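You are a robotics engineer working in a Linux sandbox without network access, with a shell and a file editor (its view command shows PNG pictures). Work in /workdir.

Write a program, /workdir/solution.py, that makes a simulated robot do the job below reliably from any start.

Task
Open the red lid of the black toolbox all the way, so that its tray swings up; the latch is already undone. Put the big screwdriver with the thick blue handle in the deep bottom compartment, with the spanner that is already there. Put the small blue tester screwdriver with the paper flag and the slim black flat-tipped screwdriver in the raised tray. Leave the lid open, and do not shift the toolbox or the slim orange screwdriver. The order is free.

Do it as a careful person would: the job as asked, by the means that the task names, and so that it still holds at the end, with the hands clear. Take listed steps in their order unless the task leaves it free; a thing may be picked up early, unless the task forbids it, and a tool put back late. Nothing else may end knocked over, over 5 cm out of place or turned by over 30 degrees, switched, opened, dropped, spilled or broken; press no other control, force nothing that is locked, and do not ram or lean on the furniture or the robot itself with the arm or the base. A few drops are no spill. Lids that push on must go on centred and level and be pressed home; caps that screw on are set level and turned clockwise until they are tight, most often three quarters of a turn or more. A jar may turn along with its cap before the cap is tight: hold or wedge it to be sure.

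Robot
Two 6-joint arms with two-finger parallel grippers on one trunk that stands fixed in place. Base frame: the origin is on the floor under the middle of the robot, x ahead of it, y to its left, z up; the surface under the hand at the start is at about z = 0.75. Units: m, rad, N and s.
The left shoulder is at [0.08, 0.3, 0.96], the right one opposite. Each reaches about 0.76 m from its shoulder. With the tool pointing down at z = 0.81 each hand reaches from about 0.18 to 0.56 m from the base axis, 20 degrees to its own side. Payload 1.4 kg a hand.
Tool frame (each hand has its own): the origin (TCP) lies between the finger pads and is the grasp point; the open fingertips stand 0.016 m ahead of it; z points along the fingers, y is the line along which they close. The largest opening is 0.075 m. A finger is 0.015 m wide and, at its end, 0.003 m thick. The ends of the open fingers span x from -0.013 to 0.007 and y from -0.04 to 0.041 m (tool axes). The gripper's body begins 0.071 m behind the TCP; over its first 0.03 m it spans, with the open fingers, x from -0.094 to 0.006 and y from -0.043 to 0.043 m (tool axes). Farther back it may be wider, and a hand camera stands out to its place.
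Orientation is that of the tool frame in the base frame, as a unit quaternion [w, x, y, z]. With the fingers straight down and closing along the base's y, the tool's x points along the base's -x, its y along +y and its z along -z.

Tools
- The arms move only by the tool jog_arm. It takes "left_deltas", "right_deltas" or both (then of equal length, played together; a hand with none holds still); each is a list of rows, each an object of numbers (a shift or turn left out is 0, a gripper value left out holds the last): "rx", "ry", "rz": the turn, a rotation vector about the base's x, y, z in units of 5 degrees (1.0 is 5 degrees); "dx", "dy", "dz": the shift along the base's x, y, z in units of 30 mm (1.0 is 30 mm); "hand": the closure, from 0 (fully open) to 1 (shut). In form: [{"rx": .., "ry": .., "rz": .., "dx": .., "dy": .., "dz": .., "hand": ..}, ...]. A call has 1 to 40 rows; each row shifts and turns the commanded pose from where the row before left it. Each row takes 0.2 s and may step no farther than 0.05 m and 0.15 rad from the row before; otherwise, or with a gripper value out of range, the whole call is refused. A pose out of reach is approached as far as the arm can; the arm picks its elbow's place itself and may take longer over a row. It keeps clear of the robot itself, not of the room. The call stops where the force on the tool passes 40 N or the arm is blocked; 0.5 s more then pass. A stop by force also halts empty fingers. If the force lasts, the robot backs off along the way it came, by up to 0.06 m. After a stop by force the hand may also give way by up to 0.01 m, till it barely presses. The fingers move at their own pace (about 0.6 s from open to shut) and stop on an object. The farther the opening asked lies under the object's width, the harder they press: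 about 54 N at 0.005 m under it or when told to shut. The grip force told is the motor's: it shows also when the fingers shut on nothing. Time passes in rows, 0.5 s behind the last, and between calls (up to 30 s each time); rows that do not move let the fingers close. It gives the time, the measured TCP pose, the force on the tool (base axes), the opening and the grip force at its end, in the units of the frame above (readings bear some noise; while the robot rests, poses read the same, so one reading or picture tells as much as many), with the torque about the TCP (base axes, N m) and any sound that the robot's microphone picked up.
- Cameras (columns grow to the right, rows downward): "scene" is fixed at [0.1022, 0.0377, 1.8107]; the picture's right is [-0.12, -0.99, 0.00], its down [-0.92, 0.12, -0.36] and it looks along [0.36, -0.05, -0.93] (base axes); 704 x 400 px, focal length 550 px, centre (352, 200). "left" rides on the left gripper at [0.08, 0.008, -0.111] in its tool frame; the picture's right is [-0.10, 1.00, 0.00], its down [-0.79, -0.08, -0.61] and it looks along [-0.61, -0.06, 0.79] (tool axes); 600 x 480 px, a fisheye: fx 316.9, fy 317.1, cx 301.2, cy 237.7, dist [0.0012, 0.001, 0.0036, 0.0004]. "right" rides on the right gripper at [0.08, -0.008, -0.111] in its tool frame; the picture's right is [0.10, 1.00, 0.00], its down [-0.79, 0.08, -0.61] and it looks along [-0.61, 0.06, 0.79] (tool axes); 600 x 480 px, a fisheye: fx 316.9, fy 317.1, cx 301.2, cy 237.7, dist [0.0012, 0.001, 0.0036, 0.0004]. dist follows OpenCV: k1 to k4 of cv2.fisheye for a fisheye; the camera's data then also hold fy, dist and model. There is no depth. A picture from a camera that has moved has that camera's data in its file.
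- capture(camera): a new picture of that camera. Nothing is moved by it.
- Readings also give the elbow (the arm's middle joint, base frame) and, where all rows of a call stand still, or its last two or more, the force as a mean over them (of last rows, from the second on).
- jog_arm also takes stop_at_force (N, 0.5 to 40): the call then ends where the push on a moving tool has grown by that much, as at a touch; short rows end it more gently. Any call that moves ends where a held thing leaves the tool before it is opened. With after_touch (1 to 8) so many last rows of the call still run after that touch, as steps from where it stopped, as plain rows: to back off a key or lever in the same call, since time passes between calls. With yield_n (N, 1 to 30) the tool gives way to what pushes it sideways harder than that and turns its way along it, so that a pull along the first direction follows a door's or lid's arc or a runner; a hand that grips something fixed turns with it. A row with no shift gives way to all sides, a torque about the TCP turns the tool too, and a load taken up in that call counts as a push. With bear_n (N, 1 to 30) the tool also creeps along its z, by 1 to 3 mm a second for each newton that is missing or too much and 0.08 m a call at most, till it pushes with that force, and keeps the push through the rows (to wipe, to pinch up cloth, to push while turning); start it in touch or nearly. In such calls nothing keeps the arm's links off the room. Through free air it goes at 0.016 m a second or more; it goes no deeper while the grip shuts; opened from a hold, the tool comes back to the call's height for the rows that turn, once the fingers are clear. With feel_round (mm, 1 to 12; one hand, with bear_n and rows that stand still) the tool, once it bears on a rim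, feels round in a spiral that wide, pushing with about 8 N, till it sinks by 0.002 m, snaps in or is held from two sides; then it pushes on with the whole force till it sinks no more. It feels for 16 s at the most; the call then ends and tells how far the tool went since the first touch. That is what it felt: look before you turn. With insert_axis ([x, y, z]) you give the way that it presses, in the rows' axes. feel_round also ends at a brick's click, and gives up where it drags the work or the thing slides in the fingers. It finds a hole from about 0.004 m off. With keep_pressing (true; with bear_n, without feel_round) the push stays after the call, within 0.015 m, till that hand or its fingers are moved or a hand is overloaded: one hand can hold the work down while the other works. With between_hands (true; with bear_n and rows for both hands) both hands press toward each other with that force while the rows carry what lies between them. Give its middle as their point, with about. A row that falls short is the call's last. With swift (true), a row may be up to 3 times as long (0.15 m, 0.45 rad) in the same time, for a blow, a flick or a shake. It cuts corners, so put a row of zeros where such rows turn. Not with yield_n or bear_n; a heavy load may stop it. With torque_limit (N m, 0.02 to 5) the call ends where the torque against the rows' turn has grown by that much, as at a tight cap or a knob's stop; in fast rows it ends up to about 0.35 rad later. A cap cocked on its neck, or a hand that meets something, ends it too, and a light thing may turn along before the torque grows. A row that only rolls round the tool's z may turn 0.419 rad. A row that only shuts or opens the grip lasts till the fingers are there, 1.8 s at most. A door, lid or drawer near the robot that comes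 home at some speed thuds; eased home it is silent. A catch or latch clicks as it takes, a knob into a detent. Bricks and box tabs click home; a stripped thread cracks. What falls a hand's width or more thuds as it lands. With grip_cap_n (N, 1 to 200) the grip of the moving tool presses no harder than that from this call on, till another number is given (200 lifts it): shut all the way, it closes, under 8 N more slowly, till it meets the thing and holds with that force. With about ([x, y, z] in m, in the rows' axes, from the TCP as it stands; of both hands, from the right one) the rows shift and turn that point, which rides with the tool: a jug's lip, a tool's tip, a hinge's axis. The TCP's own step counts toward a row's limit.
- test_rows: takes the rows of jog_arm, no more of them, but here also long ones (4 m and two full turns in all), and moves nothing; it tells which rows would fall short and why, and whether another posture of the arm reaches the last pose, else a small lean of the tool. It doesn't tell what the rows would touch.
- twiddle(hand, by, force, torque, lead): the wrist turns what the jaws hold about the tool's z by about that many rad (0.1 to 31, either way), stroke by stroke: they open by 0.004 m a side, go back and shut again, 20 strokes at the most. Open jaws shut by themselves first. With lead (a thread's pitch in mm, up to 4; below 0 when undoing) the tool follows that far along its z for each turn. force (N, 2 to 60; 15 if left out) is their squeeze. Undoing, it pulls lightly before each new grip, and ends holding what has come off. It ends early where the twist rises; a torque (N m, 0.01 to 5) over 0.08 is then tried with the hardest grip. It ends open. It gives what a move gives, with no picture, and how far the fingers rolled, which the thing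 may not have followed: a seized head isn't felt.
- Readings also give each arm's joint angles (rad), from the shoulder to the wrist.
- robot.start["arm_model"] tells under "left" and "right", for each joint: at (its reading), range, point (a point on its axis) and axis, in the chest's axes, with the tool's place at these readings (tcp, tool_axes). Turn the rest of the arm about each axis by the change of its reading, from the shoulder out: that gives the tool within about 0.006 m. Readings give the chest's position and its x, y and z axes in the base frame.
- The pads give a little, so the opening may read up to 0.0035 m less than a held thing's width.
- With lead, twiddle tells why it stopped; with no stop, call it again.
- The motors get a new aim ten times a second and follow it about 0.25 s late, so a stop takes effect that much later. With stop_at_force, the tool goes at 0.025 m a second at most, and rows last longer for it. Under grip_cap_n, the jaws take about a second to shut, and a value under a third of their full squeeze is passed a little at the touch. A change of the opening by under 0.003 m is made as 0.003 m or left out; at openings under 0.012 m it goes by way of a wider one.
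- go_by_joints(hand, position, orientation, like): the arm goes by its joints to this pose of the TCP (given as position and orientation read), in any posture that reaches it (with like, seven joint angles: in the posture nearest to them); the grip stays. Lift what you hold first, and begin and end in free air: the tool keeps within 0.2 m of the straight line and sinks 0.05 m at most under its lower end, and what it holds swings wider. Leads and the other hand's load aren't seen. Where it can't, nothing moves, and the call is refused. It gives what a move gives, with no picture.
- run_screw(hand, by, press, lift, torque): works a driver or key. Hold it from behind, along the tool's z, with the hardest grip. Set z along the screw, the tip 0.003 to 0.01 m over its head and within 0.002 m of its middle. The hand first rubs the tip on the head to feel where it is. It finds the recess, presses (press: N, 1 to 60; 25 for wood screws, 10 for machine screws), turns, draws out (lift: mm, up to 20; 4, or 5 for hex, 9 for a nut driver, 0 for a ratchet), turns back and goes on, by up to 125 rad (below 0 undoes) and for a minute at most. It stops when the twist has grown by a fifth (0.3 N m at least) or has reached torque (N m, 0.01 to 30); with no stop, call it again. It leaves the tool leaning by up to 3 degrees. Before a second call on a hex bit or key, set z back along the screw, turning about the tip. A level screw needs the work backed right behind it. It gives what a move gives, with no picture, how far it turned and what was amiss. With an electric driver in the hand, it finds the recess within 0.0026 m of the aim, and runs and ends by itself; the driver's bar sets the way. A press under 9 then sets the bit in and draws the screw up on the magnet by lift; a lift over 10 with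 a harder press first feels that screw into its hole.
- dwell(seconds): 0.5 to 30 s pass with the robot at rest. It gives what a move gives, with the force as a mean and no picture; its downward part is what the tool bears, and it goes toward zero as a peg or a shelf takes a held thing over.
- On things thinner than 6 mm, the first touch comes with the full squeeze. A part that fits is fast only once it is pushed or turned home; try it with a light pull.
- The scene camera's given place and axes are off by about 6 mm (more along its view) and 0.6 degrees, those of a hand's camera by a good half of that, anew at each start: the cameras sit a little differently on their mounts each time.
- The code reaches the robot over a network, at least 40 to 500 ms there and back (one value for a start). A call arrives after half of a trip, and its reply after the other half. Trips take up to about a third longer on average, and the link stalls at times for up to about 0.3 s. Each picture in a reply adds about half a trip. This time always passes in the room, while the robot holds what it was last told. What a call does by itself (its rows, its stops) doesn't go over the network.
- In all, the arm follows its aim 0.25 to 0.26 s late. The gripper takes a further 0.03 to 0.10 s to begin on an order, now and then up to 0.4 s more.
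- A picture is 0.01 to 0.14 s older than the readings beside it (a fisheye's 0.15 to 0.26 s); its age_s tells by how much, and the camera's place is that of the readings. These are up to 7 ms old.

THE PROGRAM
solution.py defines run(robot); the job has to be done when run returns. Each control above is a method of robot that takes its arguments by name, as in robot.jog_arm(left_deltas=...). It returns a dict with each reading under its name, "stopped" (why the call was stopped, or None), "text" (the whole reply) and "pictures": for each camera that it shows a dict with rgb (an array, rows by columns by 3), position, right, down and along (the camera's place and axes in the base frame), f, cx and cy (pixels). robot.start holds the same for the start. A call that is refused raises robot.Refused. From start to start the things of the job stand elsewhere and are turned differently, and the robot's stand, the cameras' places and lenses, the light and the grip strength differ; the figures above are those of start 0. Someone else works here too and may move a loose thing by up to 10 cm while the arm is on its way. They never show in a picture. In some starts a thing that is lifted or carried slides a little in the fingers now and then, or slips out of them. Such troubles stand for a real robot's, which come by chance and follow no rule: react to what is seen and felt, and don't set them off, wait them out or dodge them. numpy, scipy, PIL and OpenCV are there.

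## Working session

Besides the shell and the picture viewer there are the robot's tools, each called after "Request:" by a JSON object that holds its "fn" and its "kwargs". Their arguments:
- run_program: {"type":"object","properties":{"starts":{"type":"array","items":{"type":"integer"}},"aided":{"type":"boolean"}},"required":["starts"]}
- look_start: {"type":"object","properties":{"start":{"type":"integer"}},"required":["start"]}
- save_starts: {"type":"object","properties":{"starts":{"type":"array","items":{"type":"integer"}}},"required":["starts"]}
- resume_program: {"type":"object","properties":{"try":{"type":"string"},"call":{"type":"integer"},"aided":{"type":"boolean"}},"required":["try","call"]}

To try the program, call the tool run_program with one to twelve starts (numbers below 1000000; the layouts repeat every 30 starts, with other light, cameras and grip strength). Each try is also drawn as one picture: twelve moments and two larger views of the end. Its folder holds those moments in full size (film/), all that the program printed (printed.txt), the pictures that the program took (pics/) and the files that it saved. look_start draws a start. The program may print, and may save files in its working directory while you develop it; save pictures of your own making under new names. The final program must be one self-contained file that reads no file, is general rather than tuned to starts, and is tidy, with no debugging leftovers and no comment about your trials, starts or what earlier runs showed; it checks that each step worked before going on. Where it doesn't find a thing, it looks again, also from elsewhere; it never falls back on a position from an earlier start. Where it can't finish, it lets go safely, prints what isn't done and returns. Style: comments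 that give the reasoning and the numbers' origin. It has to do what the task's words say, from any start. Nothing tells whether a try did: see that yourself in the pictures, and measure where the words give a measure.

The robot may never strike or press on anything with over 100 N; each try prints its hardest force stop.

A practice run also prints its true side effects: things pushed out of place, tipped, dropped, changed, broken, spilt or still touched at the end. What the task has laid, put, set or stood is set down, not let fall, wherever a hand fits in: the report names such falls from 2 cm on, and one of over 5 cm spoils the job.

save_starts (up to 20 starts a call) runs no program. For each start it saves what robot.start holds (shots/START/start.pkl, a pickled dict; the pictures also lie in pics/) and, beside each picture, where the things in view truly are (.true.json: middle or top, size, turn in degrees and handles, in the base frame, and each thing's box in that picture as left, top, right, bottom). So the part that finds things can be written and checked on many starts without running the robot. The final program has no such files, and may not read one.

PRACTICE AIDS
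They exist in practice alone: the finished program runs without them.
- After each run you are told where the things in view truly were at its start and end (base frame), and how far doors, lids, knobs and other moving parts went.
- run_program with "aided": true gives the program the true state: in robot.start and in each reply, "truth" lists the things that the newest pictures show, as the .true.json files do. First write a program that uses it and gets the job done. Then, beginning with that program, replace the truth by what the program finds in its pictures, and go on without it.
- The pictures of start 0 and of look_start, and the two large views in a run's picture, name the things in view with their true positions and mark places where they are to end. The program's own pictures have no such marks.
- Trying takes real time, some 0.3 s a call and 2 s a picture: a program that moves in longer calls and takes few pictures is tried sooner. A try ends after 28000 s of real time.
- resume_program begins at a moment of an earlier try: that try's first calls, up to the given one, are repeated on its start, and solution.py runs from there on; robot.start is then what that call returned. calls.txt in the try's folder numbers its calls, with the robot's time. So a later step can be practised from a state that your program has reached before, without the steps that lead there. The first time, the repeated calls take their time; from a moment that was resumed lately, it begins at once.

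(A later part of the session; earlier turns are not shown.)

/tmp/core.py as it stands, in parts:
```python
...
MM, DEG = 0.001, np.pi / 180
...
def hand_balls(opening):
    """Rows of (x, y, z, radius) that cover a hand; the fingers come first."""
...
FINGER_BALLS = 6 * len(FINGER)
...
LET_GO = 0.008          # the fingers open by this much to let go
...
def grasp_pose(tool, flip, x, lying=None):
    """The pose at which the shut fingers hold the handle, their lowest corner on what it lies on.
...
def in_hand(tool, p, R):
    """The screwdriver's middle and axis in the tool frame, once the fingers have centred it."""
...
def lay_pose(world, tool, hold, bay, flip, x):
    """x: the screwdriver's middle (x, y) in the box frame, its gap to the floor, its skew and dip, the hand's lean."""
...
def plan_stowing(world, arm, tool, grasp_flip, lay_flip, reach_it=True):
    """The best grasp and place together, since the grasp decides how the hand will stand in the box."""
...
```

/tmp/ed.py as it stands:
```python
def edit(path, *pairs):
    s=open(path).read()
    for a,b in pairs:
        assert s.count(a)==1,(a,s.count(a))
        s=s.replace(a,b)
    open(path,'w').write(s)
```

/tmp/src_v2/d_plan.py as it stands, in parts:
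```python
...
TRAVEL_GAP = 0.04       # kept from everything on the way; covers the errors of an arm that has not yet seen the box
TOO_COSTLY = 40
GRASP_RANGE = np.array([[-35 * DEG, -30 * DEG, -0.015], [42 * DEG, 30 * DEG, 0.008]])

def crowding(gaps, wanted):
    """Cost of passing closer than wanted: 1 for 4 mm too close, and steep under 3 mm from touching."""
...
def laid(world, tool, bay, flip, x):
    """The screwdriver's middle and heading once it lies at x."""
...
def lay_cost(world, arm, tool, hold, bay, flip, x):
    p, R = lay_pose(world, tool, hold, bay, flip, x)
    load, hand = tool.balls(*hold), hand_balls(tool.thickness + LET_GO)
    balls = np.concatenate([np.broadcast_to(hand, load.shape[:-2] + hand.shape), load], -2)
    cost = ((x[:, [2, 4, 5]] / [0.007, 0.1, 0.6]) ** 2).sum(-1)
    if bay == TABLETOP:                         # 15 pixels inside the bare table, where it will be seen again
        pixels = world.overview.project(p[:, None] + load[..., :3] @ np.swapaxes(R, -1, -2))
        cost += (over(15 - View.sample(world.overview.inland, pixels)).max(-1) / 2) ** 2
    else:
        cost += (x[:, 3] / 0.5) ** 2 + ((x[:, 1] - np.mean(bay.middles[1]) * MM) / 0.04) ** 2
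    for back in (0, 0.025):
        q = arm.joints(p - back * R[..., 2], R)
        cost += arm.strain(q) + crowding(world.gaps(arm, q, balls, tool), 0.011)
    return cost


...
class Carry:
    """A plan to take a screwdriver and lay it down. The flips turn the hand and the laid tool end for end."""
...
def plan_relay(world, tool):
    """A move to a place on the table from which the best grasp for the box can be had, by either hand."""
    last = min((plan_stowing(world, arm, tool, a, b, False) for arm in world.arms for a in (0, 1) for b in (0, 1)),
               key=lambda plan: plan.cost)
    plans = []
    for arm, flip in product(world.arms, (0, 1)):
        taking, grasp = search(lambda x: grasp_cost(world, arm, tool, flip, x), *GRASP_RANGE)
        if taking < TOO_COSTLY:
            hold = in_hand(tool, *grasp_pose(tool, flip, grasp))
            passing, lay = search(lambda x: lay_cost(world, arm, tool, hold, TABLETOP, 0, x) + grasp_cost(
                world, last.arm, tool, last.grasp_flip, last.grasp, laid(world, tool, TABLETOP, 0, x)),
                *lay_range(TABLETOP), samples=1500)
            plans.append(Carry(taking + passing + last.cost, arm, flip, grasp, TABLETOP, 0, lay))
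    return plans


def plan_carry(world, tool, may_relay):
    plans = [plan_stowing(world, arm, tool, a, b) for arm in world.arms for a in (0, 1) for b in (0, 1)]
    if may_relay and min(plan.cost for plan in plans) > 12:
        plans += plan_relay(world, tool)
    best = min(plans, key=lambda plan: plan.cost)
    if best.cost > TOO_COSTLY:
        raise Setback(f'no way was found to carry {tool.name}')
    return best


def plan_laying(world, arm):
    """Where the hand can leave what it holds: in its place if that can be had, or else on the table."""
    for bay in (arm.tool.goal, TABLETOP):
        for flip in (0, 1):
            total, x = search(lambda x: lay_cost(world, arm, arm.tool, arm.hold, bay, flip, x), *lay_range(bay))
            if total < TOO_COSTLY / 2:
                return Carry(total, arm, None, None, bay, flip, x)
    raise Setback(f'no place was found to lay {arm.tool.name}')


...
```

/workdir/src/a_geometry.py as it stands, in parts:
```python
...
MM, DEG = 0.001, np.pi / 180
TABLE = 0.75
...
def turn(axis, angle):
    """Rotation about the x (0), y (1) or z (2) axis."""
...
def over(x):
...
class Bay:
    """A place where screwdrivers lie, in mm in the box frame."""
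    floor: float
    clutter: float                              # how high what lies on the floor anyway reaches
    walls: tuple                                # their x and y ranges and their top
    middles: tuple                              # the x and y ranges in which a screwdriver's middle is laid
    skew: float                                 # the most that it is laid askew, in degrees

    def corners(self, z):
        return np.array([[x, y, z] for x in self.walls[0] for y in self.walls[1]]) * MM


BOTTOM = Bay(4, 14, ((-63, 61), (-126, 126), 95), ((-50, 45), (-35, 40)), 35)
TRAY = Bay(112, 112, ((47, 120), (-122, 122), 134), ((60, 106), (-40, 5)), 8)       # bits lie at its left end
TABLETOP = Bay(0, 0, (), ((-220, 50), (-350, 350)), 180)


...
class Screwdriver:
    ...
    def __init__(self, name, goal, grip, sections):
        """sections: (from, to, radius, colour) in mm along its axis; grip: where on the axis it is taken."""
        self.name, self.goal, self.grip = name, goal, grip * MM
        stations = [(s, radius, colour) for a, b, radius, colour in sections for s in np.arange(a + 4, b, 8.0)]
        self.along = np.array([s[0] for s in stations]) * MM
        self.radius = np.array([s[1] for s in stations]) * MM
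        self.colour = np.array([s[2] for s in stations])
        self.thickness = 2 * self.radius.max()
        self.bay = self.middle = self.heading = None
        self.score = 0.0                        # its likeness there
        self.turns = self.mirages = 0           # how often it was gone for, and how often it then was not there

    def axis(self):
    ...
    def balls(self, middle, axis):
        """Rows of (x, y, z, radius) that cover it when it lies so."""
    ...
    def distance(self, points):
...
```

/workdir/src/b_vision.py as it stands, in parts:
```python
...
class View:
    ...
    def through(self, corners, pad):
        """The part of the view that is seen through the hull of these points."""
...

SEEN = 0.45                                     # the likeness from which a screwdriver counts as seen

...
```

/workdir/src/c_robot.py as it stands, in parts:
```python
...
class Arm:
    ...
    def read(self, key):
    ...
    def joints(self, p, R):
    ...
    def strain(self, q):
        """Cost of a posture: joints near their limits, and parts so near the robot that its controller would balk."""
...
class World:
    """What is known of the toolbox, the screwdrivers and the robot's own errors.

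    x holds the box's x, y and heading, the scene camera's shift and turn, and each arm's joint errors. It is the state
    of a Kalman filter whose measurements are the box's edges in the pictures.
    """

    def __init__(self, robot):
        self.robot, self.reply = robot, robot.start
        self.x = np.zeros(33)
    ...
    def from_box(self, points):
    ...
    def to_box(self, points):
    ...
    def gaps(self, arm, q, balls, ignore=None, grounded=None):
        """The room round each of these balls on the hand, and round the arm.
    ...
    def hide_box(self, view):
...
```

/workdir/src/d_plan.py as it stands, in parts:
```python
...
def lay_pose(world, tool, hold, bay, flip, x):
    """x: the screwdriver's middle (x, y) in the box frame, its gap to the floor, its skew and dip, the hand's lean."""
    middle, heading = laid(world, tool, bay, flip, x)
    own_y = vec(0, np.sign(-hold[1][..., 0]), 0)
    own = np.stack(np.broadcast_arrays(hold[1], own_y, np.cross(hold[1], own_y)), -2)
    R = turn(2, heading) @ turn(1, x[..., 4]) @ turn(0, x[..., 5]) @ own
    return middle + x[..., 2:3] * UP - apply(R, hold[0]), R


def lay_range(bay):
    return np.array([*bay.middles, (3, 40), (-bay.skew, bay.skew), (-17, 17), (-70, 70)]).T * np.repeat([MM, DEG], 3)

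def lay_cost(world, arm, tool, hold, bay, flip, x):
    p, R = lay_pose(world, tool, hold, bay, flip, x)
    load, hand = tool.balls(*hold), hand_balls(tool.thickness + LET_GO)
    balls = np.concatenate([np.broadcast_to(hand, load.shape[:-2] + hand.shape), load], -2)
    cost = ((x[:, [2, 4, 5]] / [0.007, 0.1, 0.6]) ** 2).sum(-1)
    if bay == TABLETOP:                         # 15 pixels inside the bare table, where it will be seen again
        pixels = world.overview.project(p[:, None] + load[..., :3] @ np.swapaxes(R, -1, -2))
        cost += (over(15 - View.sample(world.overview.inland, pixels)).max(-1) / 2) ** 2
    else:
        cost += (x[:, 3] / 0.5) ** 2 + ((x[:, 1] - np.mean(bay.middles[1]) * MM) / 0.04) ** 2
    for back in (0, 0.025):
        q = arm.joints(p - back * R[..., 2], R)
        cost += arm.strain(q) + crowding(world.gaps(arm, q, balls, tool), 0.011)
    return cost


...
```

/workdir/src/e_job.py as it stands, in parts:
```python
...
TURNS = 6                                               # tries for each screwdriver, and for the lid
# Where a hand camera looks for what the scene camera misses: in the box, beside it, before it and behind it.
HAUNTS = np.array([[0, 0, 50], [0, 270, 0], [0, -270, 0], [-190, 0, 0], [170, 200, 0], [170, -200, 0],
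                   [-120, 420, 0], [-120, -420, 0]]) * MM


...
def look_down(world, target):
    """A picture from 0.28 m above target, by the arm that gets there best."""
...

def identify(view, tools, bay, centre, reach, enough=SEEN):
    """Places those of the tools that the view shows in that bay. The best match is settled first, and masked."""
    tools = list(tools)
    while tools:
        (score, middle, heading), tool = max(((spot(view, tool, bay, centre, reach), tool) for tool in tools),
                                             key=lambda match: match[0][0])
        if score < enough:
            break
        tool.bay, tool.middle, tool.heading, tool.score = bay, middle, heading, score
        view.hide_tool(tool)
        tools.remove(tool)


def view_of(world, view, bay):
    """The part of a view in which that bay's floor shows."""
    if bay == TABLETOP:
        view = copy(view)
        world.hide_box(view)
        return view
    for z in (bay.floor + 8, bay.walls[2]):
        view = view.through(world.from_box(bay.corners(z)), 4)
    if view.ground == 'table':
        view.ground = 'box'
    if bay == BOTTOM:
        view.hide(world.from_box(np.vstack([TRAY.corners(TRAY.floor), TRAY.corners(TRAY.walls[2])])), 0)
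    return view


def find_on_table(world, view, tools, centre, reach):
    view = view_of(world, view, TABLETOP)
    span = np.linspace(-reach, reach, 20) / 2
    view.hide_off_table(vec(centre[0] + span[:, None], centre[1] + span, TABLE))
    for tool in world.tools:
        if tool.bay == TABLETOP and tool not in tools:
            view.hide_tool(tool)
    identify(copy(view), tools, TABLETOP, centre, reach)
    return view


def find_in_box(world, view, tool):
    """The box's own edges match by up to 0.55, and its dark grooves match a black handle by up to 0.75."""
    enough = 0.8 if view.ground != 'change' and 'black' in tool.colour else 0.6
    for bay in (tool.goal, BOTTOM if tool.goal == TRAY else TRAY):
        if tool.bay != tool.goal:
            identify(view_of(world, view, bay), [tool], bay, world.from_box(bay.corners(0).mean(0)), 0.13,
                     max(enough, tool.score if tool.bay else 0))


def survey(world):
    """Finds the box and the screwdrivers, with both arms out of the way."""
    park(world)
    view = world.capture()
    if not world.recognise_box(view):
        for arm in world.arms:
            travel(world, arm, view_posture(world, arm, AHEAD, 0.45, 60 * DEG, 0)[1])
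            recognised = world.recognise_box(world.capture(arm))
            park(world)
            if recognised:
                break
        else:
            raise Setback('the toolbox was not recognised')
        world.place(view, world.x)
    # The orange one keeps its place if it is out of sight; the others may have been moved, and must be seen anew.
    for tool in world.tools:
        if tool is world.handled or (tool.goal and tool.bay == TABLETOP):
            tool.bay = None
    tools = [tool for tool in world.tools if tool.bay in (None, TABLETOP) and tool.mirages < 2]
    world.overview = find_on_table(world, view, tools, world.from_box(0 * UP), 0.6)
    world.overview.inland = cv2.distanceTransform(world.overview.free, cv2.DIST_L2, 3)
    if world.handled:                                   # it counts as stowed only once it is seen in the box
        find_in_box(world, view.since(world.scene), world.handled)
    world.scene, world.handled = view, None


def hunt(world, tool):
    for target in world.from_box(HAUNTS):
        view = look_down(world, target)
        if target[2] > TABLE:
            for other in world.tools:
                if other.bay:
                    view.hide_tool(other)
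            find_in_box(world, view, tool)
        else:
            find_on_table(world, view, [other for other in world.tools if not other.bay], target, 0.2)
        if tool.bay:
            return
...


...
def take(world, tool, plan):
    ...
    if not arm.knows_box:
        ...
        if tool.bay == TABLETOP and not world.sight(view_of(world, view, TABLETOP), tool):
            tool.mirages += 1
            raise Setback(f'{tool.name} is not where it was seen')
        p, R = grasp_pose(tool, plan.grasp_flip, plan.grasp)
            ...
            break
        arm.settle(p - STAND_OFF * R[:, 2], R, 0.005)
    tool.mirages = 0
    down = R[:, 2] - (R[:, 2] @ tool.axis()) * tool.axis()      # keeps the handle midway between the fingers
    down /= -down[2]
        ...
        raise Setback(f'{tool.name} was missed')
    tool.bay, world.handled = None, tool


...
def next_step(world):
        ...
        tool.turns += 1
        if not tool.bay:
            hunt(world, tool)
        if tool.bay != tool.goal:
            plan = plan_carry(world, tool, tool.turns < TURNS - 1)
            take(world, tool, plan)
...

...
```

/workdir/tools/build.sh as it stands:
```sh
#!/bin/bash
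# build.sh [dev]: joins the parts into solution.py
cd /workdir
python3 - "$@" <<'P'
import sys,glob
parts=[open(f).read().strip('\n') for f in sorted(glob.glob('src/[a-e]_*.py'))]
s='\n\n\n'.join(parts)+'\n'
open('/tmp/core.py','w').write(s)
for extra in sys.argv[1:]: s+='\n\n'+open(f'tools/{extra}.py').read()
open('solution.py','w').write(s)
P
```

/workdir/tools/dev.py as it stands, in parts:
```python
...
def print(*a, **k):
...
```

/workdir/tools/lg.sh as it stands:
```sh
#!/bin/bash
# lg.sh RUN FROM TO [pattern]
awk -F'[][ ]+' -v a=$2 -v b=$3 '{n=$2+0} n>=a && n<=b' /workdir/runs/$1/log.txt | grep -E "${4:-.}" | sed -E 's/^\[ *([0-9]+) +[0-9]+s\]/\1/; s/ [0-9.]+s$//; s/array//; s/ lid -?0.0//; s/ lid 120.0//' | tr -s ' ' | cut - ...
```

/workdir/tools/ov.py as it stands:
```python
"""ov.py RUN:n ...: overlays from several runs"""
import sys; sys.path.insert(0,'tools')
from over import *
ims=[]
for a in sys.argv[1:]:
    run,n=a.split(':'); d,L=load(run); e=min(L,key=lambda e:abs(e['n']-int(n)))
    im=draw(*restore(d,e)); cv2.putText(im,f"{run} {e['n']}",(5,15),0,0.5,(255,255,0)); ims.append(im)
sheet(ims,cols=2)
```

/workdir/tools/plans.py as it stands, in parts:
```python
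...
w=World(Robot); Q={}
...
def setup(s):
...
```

```bash
cd /workdir; for s in 10 13; do tools/lg.sh 023_start$s 25 70 'spot|PLAN|SETB' | cut -c1-110 | awk '!s[$0]++' | head -16; done; for s in 8 9 11 14; do echo $s; tools/lg.sh 023_start$s 25 200 'PLAN|spot.*(tray|bottom)' | sed 's/screwdriver//'| cut -c1-120; done;  OMP_NUM_THREADS=1 python3 tools/ov.py 023_start10:63 023_start13:66
```

```text
33 spot scene big blue s table 0.75 (([472.9, 303.8, 762.5]), 316) 
33 spot scene slim black table 0.56 (([458. , 313.8, 755.2]), 137) 
33 spot scene blue teste table 0.73 (([ 586.4, -213.2, 757. ]), 318) 
33 spot scene orange scr table 0.59 (([ 601.8, -347.1, 755.2]), 2) 
33 spot scene slim black table 0.49 (([816.7, 513.1, 755.2]), 248) 
33 PLAN the big blue screwdriver: left cost 5.5 flips 01 grasp [4.8 0.2 0.2] bottom [-3.3 3.2 13.4 0.6 4.2 8.5
38 spot left big blue s table 0.83 (([460.6, 316.2, 762.5]), 318) 
40 spot left big blue s table 0.88 (([460.1, 315.8, 762.5]), 319) 
63 spot scene big blue s table 0.46 (([ 573.4, -201.3, 762.5]), 319) 
63 spot scene slim black table 0.48 (([807.6, 521.5, 755.2]), 249) 
63 spot scene blue teste table 0.73 (([ 582.1, -207.5, 757. ]), 319) 
63 spot scene orange scr table 0.57 (([ 598. , -341. , 755.2]), 2) 
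63 spot scene big blue s table 0.34 (([ 562.4, -214.5, 762.5]), 134) 
63 spot scene big blue s bottom 0.92 (([508.7, 60.8, 766.5]), 275) 
63 SETBACK no way was found to carry the slim black screwdriver
64 spot scene slim black table 0.48 (([808.9, 522.4, 755.2]), 250) 
37 spot scene big blue s table 0.83 (([434.9, 158.6, 762.5]), 269) 
37 spot scene slim black table 0.63 (([ 161. , -196.2, 755.2]), 270) 
37 spot scene blue teste table 0.76 (([ 462.4, -333.1, 757. ]), 163) 
37 spot scene orange scr table 0.48 (([165.6, 476.7, 755.2]), 274) 
37 spot scene blue teste table 0.76 (([ 462.5, -333.1, 757. ]), 163) 
37 spot scene orange scr table 0.53 (([ 157.7, -264.9, 755.2]), 273) 
37 PLAN the big blue screwdriver: right cost 7.9 flips 11 grasp [ 33.3 -13.5 -1.8] bottom [-5.2 24.9 13.8 -7.4
42 spot right big blue s table 0.82 (([428.8, 183. , 762.5]), 269) 
44 spot right big blue s table 0.77 (([430.1, 157.7, 762.5]), 267) 
66 spot scene big blue s table 0.46 (([ 474.6, -336.8, 762.5]), 163) 
66 spot scene slim black table 0.64 (([ 162.5, -201. , 755.2]), 270) 
66 spot scene blue teste table 0.76 (([ 464.3, -331.6, 757. ]), 163) 
66 spot scene orange scr table 0.49 (([165.4, 483. , 755.2]), 274) 
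66 spot scene big blue s table 0.34 (([ 460.4, -336. , 762.5]), 156) 
66 spot scene orange scr table 0.52 (([ 160. , -265.6, 755.2]), 273) 
66 spot scene big blue s bottom 0.87 (([575.2, -26.5, 766.5]), 249) 
8
35 PLAN the big blue : left cost 10.4 flips 10 grasp [ 12.7 -11.7 -7. ] bottom [ 23.2 18.5 14.5 -12.7 8.6 -24. ]
61 spot scene big blue s bottom 0.74 (([587.1, -20.6, 766.5]), 77) 
61 PLAN the slim black : left cost 6.2 flips 01 grasp [40. -3.5 -1.5] tray [81.6 -7.7 11.5 0.6 2.5 30.6]
87 spot scene slim black tray 1.00 (([634.5, -63.1, 867.2]), 271) 
87 PLAN the blue tester: right cost 5.1 flips 00 grasp [21.6 -6.9 -2.8] tray [ 95.8 -21. 10.6 -4.5 3.6 -29.8]
118 spot scene blue teste tray 1.00 (([641.9, -78.8, 869. ]), 86) 
9
38 PLAN the big blue : left cost 5.5 flips 01 grasp [ 4.6 0.1 -0.5] bottom [-6.7 2. 13.5 -0.1 4.2 6.1]
64 spot scene big blue s bottom 0.80 (([479.2, 3. , 766.5]), 277) 
64 PLAN the slim black : left cost 4.0 flips 11 grasp [-18.6 8.6 -1.5] tray [72.2 -9.2 9.5 -5.9 3.3 16. ]
89 spot scene slim black tray 0.95 (([564.7, -15.1, 867.2]), 82) 
89 PLAN the blue tester: right cost 3.9 flips 10 grasp [ 5. 6.4 -1.8] tray [ 74.3 -25.8 10.1 6.4 2.6 -19.5]
116 spot scene blue teste tray 0.79 (([572.4, -20.6, 869. ]), 99) 
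11
34 PLAN the big blue : left cost 6.0 flips 01 grasp [19.7 -2.7 1.9] bottom [-1.4 8.3 13.3 0.6 4.2 10.6]
59 spot scene big blue s bottom 0.79 (([501.2, -44.8, 766.5]), 275) 
59 PLAN the slim black : left cost 6.9 flips 11 grasp [-10.7 15.8 -1.8] tray [75.9 4.6 10.1 -8. 3.3 28.7]
83 spot scene slim black tray 0.95 (([604.7, -29.8, 867.2]), 259) 
83 PLAN the blue tester: right cost 4.1 flips 10 grasp [ 4.7 -7. -1.1] tray [ 75.7 -20.8 10.6 4.1 2.9 -22.1]
111 spot scene blue teste tray 1.00 (([603.6, -59.1, 869. ]), 95) 
14
33 PLAN the big blue : left cost 6.0 flips 10 grasp [18.6 -6. 0.9] bottom [ 1.8 3.1 13.5 -0.5 4.2 -8.9]
59 spot scene big blue s bottom 0.77 (([533.3, 35.2, 766.5]), 96) 
59 PLAN the slim black : left cost 4.7 flips 11 grasp [-2.8 9.1 -1.4] tray [ 76.2 -12.9 10.8 -4.4 2.4 26.1]
85 spot scene slim black tray 0.90 (([604. , 2. , 867.2]), 256) 
85 PLAN the blue tester: right cost 5.0 flips 00 grasp [26.5 3.8 -3.2] tray [ 77. -28.6 10.6 2.4 3.8 -26.6]
112 spot scene blue teste tray 0.76 (([615.9, -79.8, 869. ]), 275) 
```

View /workdir/pics/a.png

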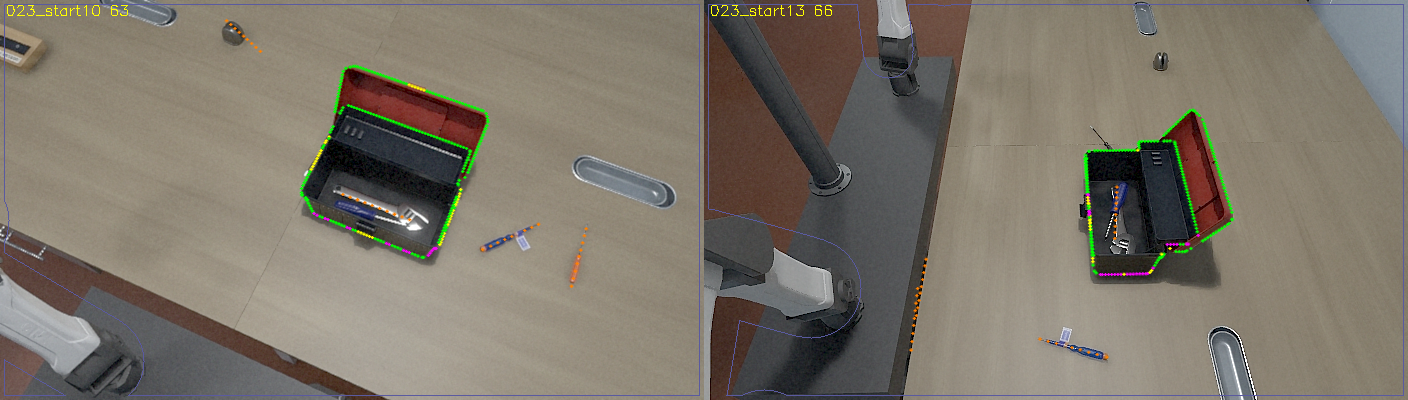

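```bash
cd /workdir; python3 - <<'E'
exec(open('/tmp/ed.py').read())
edit('src/a_geometry.py',
("""    skew: float                                 # the most that it is laid askew, in degrees
""","""    skew: float                                 # the most that it is laid askew, in degrees
    lanes: tuple                                # the x at which a handle lies best
"""),
("""BOTTOM = Bay(4, 14, ((-63, 61), (-126, 126), 95), ((-50, 45), (-35, 40)), 35)
TRAY = Bay(112, 112, ((47, 120), (-122, 122), 134), ((60, 106), (-40, 5)), 8)       # bits lie at its left end
TABLETOP = Bay(0, 0, (), ((-220, 50), (-350, 350)), 180)
""","""# Behind the spanner a handle would roll under the tray. The tray has room for two side by side, and bits at its left end.
BOTTOM = Bay(4, 14, ((-63, 61), (-126, 126), 95), ((-50, 5), (-35, 40)), 35, (-15,))
TRAY = Bay(112, 112, ((47, 120), (-122, 122), 134), ((60, 106), (-40, 5)), 8, (73, 94))
TABLETOP = Bay(0, 0, (), ((-220, 50), (-350, 350)), 180, ())
"""),
("""        self.turns = self.mirages = 0           # how often it was gone for, and how often it then was not there
""","""        self.turns, self.has_eluded = 0, False  # how often it was gone for, and whether the last time was in vain
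"""))
edit('src/d_plan.py',
("""        cost += (x[:, 3] / 0.5) ** 2 + ((x[:, 1] - np.mean(bay.middles[1]) * MM) / 0.04) ** 2
""","""        middle, heading = laid(world, tool, bay, flip, x)
        axis = turn(2, heading)[..., 0]
        lying, handle = tool.balls(middle, axis), world.to_box(middle + tool.grip * axis)
        cost += (abs(handle[:, :1] - np.array(bay.lanes) * MM).min(-1) / 0.008) ** 2
        cost += (x[:, 3] / 0.3) ** 2 + ((x[:, 1] - np.mean(bay.middles[1]) * MM) / 0.04) ** 2
        for other in world.tools:
            if other.bay == bay and other is not tool:  # beside it, not on top of it
                cost += (over(0.004 + lying[..., 3] - other.distance(lying[..., :3])).max(-1) / 0.005) ** 2
"""))
edit('src/e_job.py',
("""# Where a hand camera looks for what the scene camera misses: in the box, beside it, before it and behind it.
HAUNTS = np.array([[0, 0, 50], [0, 270, 0], [0, -270, 0], [-190, 0, 0], [170, 200, 0], [170, -200, 0],
                   [-120, 420, 0], [-120, -420, 0]]) * MM
""","""WORK_AREA = np.array([[x, y, TABLE] for x in (0.21, 0.8) for y in (-0.8, 0.8)])     # from the table's edge to beyond reach
# Where a hand camera looks for what the scene camera misses: beside the box, before it, behind it, farther off, in it.
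HAUNTS = np.array([[0, 270, 0], [0, -270, 0], [-190, 0, 0], [170, 200, 0], [170, -200, 0],
                   [-120, 420, 0], [-120, -420, 0], [0, 0, 50]]) * MM
"""),
("""        view = copy(view)
        world.hide_box(view)
        return view
""","""        view = copy(view) if view.arm else view.through(WORK_AREA, 0)
        world.hide_box(view)
        return view
"""),
("    identify(copy(view), tools, TABLETOP, centre, reach)\n","    identify(copy(view), tools, TABLETOP, centre, reach, SURE if view.arm else SEEN)\n"),
("centre, reach, enough=SEEN):","centre, reach, enough):"),
("'black' in tool.colour else 0.6","'black' in tool.colour else SURE"),
("if tool.bay in (None, TABLETOP) and tool.mirages < 2]","if tool.bay in (None, TABLETOP)]"),
("""    for target in world.from_box(HAUNTS):
        view = look_down(world, target)
        if target[2] > TABLE:
""","""    \"\"\"Looks for it from close by: first where it seemed to be, then all round.\"\"\"
    targets = [*([tool.middle] if tool.bay else []), *world.from_box(HAUNTS)]
    tool.bay = None
    for target in targets:
        view = look_down(world, target)
        if (abs(world.to_box(target) - [0.03, 0, 0]) < [0.095, 0.13, 1]).all():
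"""),
("""            tool.mirages += 1
""",""),
("    tool.mirages = 0\n",""),
("    tool.bay, world.handled = None, tool\n","    tool.bay, tool.has_eluded, world.handled = None, False, tool\n"),
("""        if not tool.bay:
            hunt(world, tool)
        if tool.bay != tool.goal:
""","""        if not tool.bay or tool.score < SURE or tool.has_eluded:
            hunt(world, tool)
        if tool.bay != tool.goal:
            tool.has_eluded = True
"""))
edit('src/b_vision.py',
("SEEN = 0.45                                     # the likeness from which a screwdriver counts as seen",
 "# A screwdriver in full view has a likeness of 0.65 to 0.9. Half hidden it has less, and so have seams and small dark things.\nSEEN, SURE = 0.45, 0.6"))
E
tools/build.sh dev; (OMP_NUM_THREADS=1 python3 tools/plans.py $(seq 0 14) > /tmp/p1.txt 2>&1 &  OMP_NUM_THREADS=1 python3 tools/plans.py $(seq 15 29) > /tmp/p2.txt 2>&1; wait); cat /tmp/p1.txt /tmp/p2.txt | sed -E 's/\[.*mast [0-9]+ [0-9/]+//; s# [0-9]+/([0-9]+)/[0-9]+#(\1)#g'
```

```text
 0 l  |big lbot 6(6) |sli ltra 5(9) |blu rtra 5(9)
 1 r  |big lbot 5(7) |sli ltra 4(8) |blu rtra 2(8)
 2 l  |big rbot 5(6) |sli rtra 7(8) |blu rtra 3(8)
 3 r  |big lbot 5(6) |sli ltra 4(9) |blu rtra 3(9)
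 4 l  |big lbot 8(6) |sli ltra 7(9) |blu rtra 5(9)
 5 l  |big lbot 5(7) |sli ltra 4(9) |blu rtra 3(7)
 6 r  |big rbot 11(6) |sli ltab 8(8) |sli rtra 5(9) |blu rtra 7(9)
 7 r  |big rbot 9(7) |sli ltab 13(8) |sli rtra 5(9) |blu rtra 5(10)
 8 l  |big ltab 8(8) |big rbot 6(7) |sli ltra 6(9) |blu rtra 5(8)
 9 l  |big lbot 5(7) |sli ltra 4(9) |blu rtra 4(8)
10 r  |big lbot 6(6) |sli ltra 9(9) |blu rtra 7(9)
11 l  |big lbot 6(6) |sli ltra 7(10) |blu rtra 5(8)
12 l  |big lbot 7(6) |sli ltra 7(10) |blu rtra 6(11)
13 l  |big lbot 9(7) |sli ltra 9(9) |blu rtra 5(9)
14 r  |big lbot 6(5) |sli ltra 5(8) |blu rtra 6(9)
15 r  |big lbot 5(7) |sli ltra 4(8) |blu ltra 7(9)
16 l  |big rbot 6(7) |sli rtra 4(8) |blu rtra 3(8)
17 l  |big lbot 10(6) |sli ltra 8(9) |blu rtra 7(10)
18 l  |big rbot 6(7) |sli rtra 9(8) |blu rtra 3(9)
19 r  |big ltab 32(9) |big ltab 31(8) |big rbot 28(4) |sli ltab 15(8) |sli rtra 11(9) |blu rtra 12(10)
20 l  |big ltab 7(8) |big rbot 5(7) |sli rtra 4(8) |blu rtra 3(9)
21 l  |big lbot 5(7) |sli ltra 5(9) |blu rtra 4(9)
22 r  |big lbot 7(6) |sli ltra 6(10) |blu rtra 9(8)
23 r  |big ltab 25(8) |big rbot 21(4) |sli ltab 10(8) |sli rtra 7(10) |blu rtra 11(10)
24 r  |big rbot 5(6) |sli rtra 7(9) |blu rtra 4(9)
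25 l  |big ltab 9(9) |big rbot 6(6) |sli ltab 9(8) |sli rtra 5(10) |blu rtra 7(10)
26 r  |big lbot 8(6) |sli ltra 6(9) |blu ltra 7(10)
27 l  |big ltab 7(9) |big rbot 5(6) |sli ltra 8(10) |blu rtra 5(9)
28 r  |big ltab 11(9) |big rbot 7(6) |sli ltra 7(10) |blu rtra 9(10)
29 r  |big lbot 6(6) |sli ltra 5(8) |blu rtra 6(10)
```

```bash
cd /workdir; cat > /tmp/p3.py <<'E'
import sys; sys.argv=['x']; exec(open('tools/plans.py').read().split("if __name__")[0])
np.set_printoptions(precision=1)
for s in (19,23,8):
    setup(s); w.is_open=True; t=w.tools[0]
    for name,goal in (('new',BOTTOM),('wide',Bay(4,14,BOTTOM.walls,((-50,45),(-35,40)),35,(-15,))),('old',Bay(4,14,BOTTOM.walls,((-50,45),(-35,40)),35,tuple(range(-60,60,4))))):
        t.goal=goal
        pl=min((plan_stowing(w,arm,t,a,b,False) for arm in w.arms for a in (0,1) for b in (0,1)),key=lambda p:p.cost)
        hold=in_hand(t,*grasp_pose(t,pl.grasp_flip,pl.grasp)); p,R=lay_pose(w,t,hold,goal,pl.lay_flip,pl.lay); q=pl.arm.joints(p,R)
        m,h=laid(w,t,goal,pl.lay_flip,pl.lay)
        print(s,name,pl.arm.name,f'{pl.cost:.1f}',pl.grasp/[DEG,DEG,MM],pl.lay/[MM,MM,MM,DEG,DEG,DEG],'handle',w.to_box(m+t.grip*turn(2,h)[:,0])[0].round(3),'strain',pl.arm.strain(q).round(1),pl.arm.strain(pl.arm.joints(p-.025*R[:,2],R)).round(1),'gap',w.gaps(pl.arm,q,hand_balls(t.thickness+LET_GO),t).min().round(4))
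E
OMP_NUM_THREADS=1 python3 /tmp/p3.py; tools/lg.sh 016_start19 25 200 PLAN | cut -c1-130
```

```text
19 new right 28.0 [32.9 11.9 -7.8] [ -4.4  -7.3  25.8   7.6   7.5 -25.7] handle 0.001 strain 1.6 0.5 gap 0.0042
19 wide right 27.4 [ 39.4 -15.4 -10. ] [ -2.1 -13.2  22.9   4.3   9.2 -24.8] handle 0.001 strain 1.4 0.4 gap 0.0034
19 old right 13.0 [ 33.6 -15.4  -8.5] [ 37.3  -8.5  18.2  -6.7   4.7 -30.6] handle 0.033 strain 0.8 0.0 gap 0.0076
23 new right 21.5 [31.8 10.8 -5.2] [-11.3   6.9  22.7  11.7   3.4 -20.8] handle -0.004 strain 1.4 0.8 gap 0.0037
23 wide right 18.8 [ 35.2 -13.9 -10.7] [ -7.1  -0.3  16.4   5.8   8.8 -19.1] handle -0.003 strain 1.4 0.8 gap 0.0045
23 old right 10.7 [24.2 15.2 -1.7] [ 22.3 -13.3  16.4   0.5   6.4 -26.6] handle 0.023 strain 0.2 0.0 gap 0.0062
8 new right 5.5 [15.9 -6.3 -2.3] [-14.8   7.3  11.8   1.7   4.5  -2.7] handle -0.014 strain 0.0 0.0 gap 0.0061
8 wide right 5.4 [15.4  6.   1.1] [-15.2  -1.8  12.8   1.3   4.3  -2. ] handle -0.014 strain 0.0 0.0 gap 0.0069
8 old right 5.7 [10.4 -1.4  2.8] [-5.9 -1.7 13.4  1.9  4.2 -7.1] handle -0.005 strain 0.0 0.0 gap 0.0078
35 PLAN the big blue screwdriver: left cost 14.7 flips 10 grasp [16.8 2.6 0. ] table [-181.4 148.6 7.2 -43.3 3. -0. ]
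60 PLAN the big blue screwdriver: right cost 12.5 flips 00 grasp [ 34.6 -18.4 -8.8] bottom [ 36.8 -5.9 15.4 -6.4 6.5 -30.3]
85 PLAN the slim black screwdriver: left cost 11.9 flips 00 grasp [20.1 0.3 -0.4] table [-220. 109.7 8.3 -116.9 1.9 -0. ]
112 PLAN the slim black screwdriver: right cost 9.1 flips 10 grasp [-7. -2. -3.5] tray [ 90.1 -34.9 13.9 -3.6 4.5 -49.9]
138 PLAN the blue tester: right cost 10.0 flips 00 grasp [23.2 1.4 -1.6] tray [ 90.7 -21.1 13.1 5.9 4.9 -52.8]
```

```bash
cd /workdir; python3 - <<'E'
exec(open('/tmp/ed.py').read())
edit('src/a_geometry.py',("((-50, 5), (-35, 40))","((-50, 45), (-35, 40))"))
edit('src/d_plan.py',
("        cost += (abs(handle[:, :1] - np.array(bay.lanes) * MM).min(-1) / 0.008) ** 2\n",
 "        cost += 20 * np.tanh((abs(handle[:, :1] - np.array(bay.lanes) * MM).min(-1) / 0.04) ** 2)     # a wish, not a must\n"),
("Carry(taking + passing + last.cost,","Carry(taking + passing + last.cost + DETOUR,"),
("TOO_COSTLY = 40\n","TOO_COSTLY = 45\nDETOUR = 4               # the cost of setting a screwdriver down on the table and taking it anew\n"),
("for plan in plans) > 12:","for plan in plans) > 10 + DETOUR:"),
("total < TOO_COSTLY / 2:","total < TOO_COSTLY * 0.7:"))
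E
tools/build.sh dev; (OMP_NUM_THREADS=1 python3 tools/plans.py 6 8 19 17 > /tmp/p1.txt 2>&1 &  OMP_NUM_THREADS=1 python3 tools/plans.py 20 23 25 27 28 > /tmp/p2.txt 2>&1; wait); cat /tmp/p1.txt /tmp/p2.txt | sed -E 's/\[.*mast [0-9]+ [0-9/]+//; s# [0-9]+/([0-9]+)/[0-9]+#(\1)#g'; OMP_NUM_THREADS=1 python3 /tmp/p3.py | grep new
```

```text
 6 r  |big rbot 10(7) |sli ltab 12(8) |sli rtra 5(9) |blu rtra 8(9)
 8 l  |big lbot 13(4) |sli ltra 6(9) |blu rtra 5(8)
19 r  |big rbot 34(3) |sli ltab 17(8) |sli rtra 10(9) |blu rtra 12(10)
17 l  |big lbot 9(5) |sli ltra 7(10) |blu rtra 8(10)
20 l  |big ltab 11(8) |big rbot 5(6) |sli rtra 4(8) |blu rtra 3(9)
23 r  |big ltab 29(8) |big rbot 20(4) |sli rtra 14(8) |blu rtra 12(10)
25 l  |big ltab 14(9) |big rbot 7(5) |sli ltab 13(8) |sli rtra 5(10) |blu rtra 7(10)
27 l  |big ltab 11(9) |big rbot 5(7) |sli ltra 8(9) |blu rtra 5(9)
28 r  |big ltab 15(9) |big rbot 8(5) |sli ltra 7(9) |blu rtra 8(9)
19 new right 26.8 [ 38.  -17.2  -9.8] [ -4.8  -7.   22.5   9.8   8.5 -27. ] handle 0.002 strain 1.5 0.5 gap 0.003
23 new right 19.9 [ 30.3 -15.  -12.3] [ -7.    5.7  20.    6.7   3.7 -19. ] handle -0.003 strain 1.5 0.8 gap 0.0042
8 new right 5.4 [-6.1  2.8  0.3] [-18.2  16.3  12.5   4.9   5.   -2.7] handle -0.015 strain 0.0 0.0 gap 0.0067
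```

```bash
cd /workdir; python3 - <<'E'
exec(open('/tmp/ed.py').read())
edit('src/d_plan.py',
("""        cost += arm.strain(q) + crowding(world.gaps(arm, q, balls, tool), 0.011)
""","""        gaps = world.gaps(arm, q, balls, tool)  # the hand's body counts most, since it would shove the box
        cost += arm.strain(q) + crowding(gaps, 0.011) + crowding(gaps[:, FINGER_BALLS:len(hand)], 0.011)
"""),("DETOUR = 4               #","DETOUR = 3              #"),("> 10 + DETOUR:","> 12:"),("TOO_COSTLY = 45","TOO_COSTLY = 50"))
E
tools/build.sh dev; (OMP_NUM_THREADS=1 python3 tools/plans.py 6 8 19 17 > /tmp/p1.txt 2>&1 &  OMP_NUM_THREADS=1 python3 tools/plans.py 23 13 0 > /tmp/p2.txt 2>&1; wait); cat /tmp/p1.txt /tmp/p2.txt | sed -E 's/\[.*mast [0-9]+ [0-9/]+//; s# [0-9]+/([0-9]+)/[0-9]+#(\1)#g'; OMP_NUM_THREADS=1 python3 /tmp/p3.py | grep new
```

```text
 6 r  |big rbot 11(6) |sli ltab 11(8) |sli rtra 5(9) |blu rtra 7(8)
 8 l  |big lbot 12(7) |sli ltra 6(9) |blu rtra 5(8)
19 r  |big rbot 38(5) |sli ltab 16(8) |sli rtra 10(9) |blu rtra 13(9)
17 l  |big lbot 10(8) |sli ltra 7(10) |blu rtra 7(10)
23 r  |big ltab 28(8) |big rbot 21(6) |sli ltab 12(8) |sli rtra 7(10) |blu rtra 11(5)
13 l  |big lbot 9(8) |sli ltra 9(9) |blu rtra 5(9)
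 0 l  |big lbot 6(7) |sli ltra 5(9) |blu rtra 5(9)
19 new right 31.1 [-10.8  20.1  -6.5] [  3.9 -23.8  25.3  -4.6  10.1 -25.3] handle 0.001 strain 0.7 0.1 gap 0.0033
23 new right 20.1 [ 33.8 -19.   -6.8] [ -3.5 -17.6  19.4   5.7   7.5 -19.5] handle 0.0 strain 1.2 0.6 gap 0.0064
8 new right 5.8 [18.8  6.8  0.4] [-17.   -2.6  12.9   4.8   5.2  -1.2] handle -0.014 strain 0.0 0.0 gap 0.0075
```

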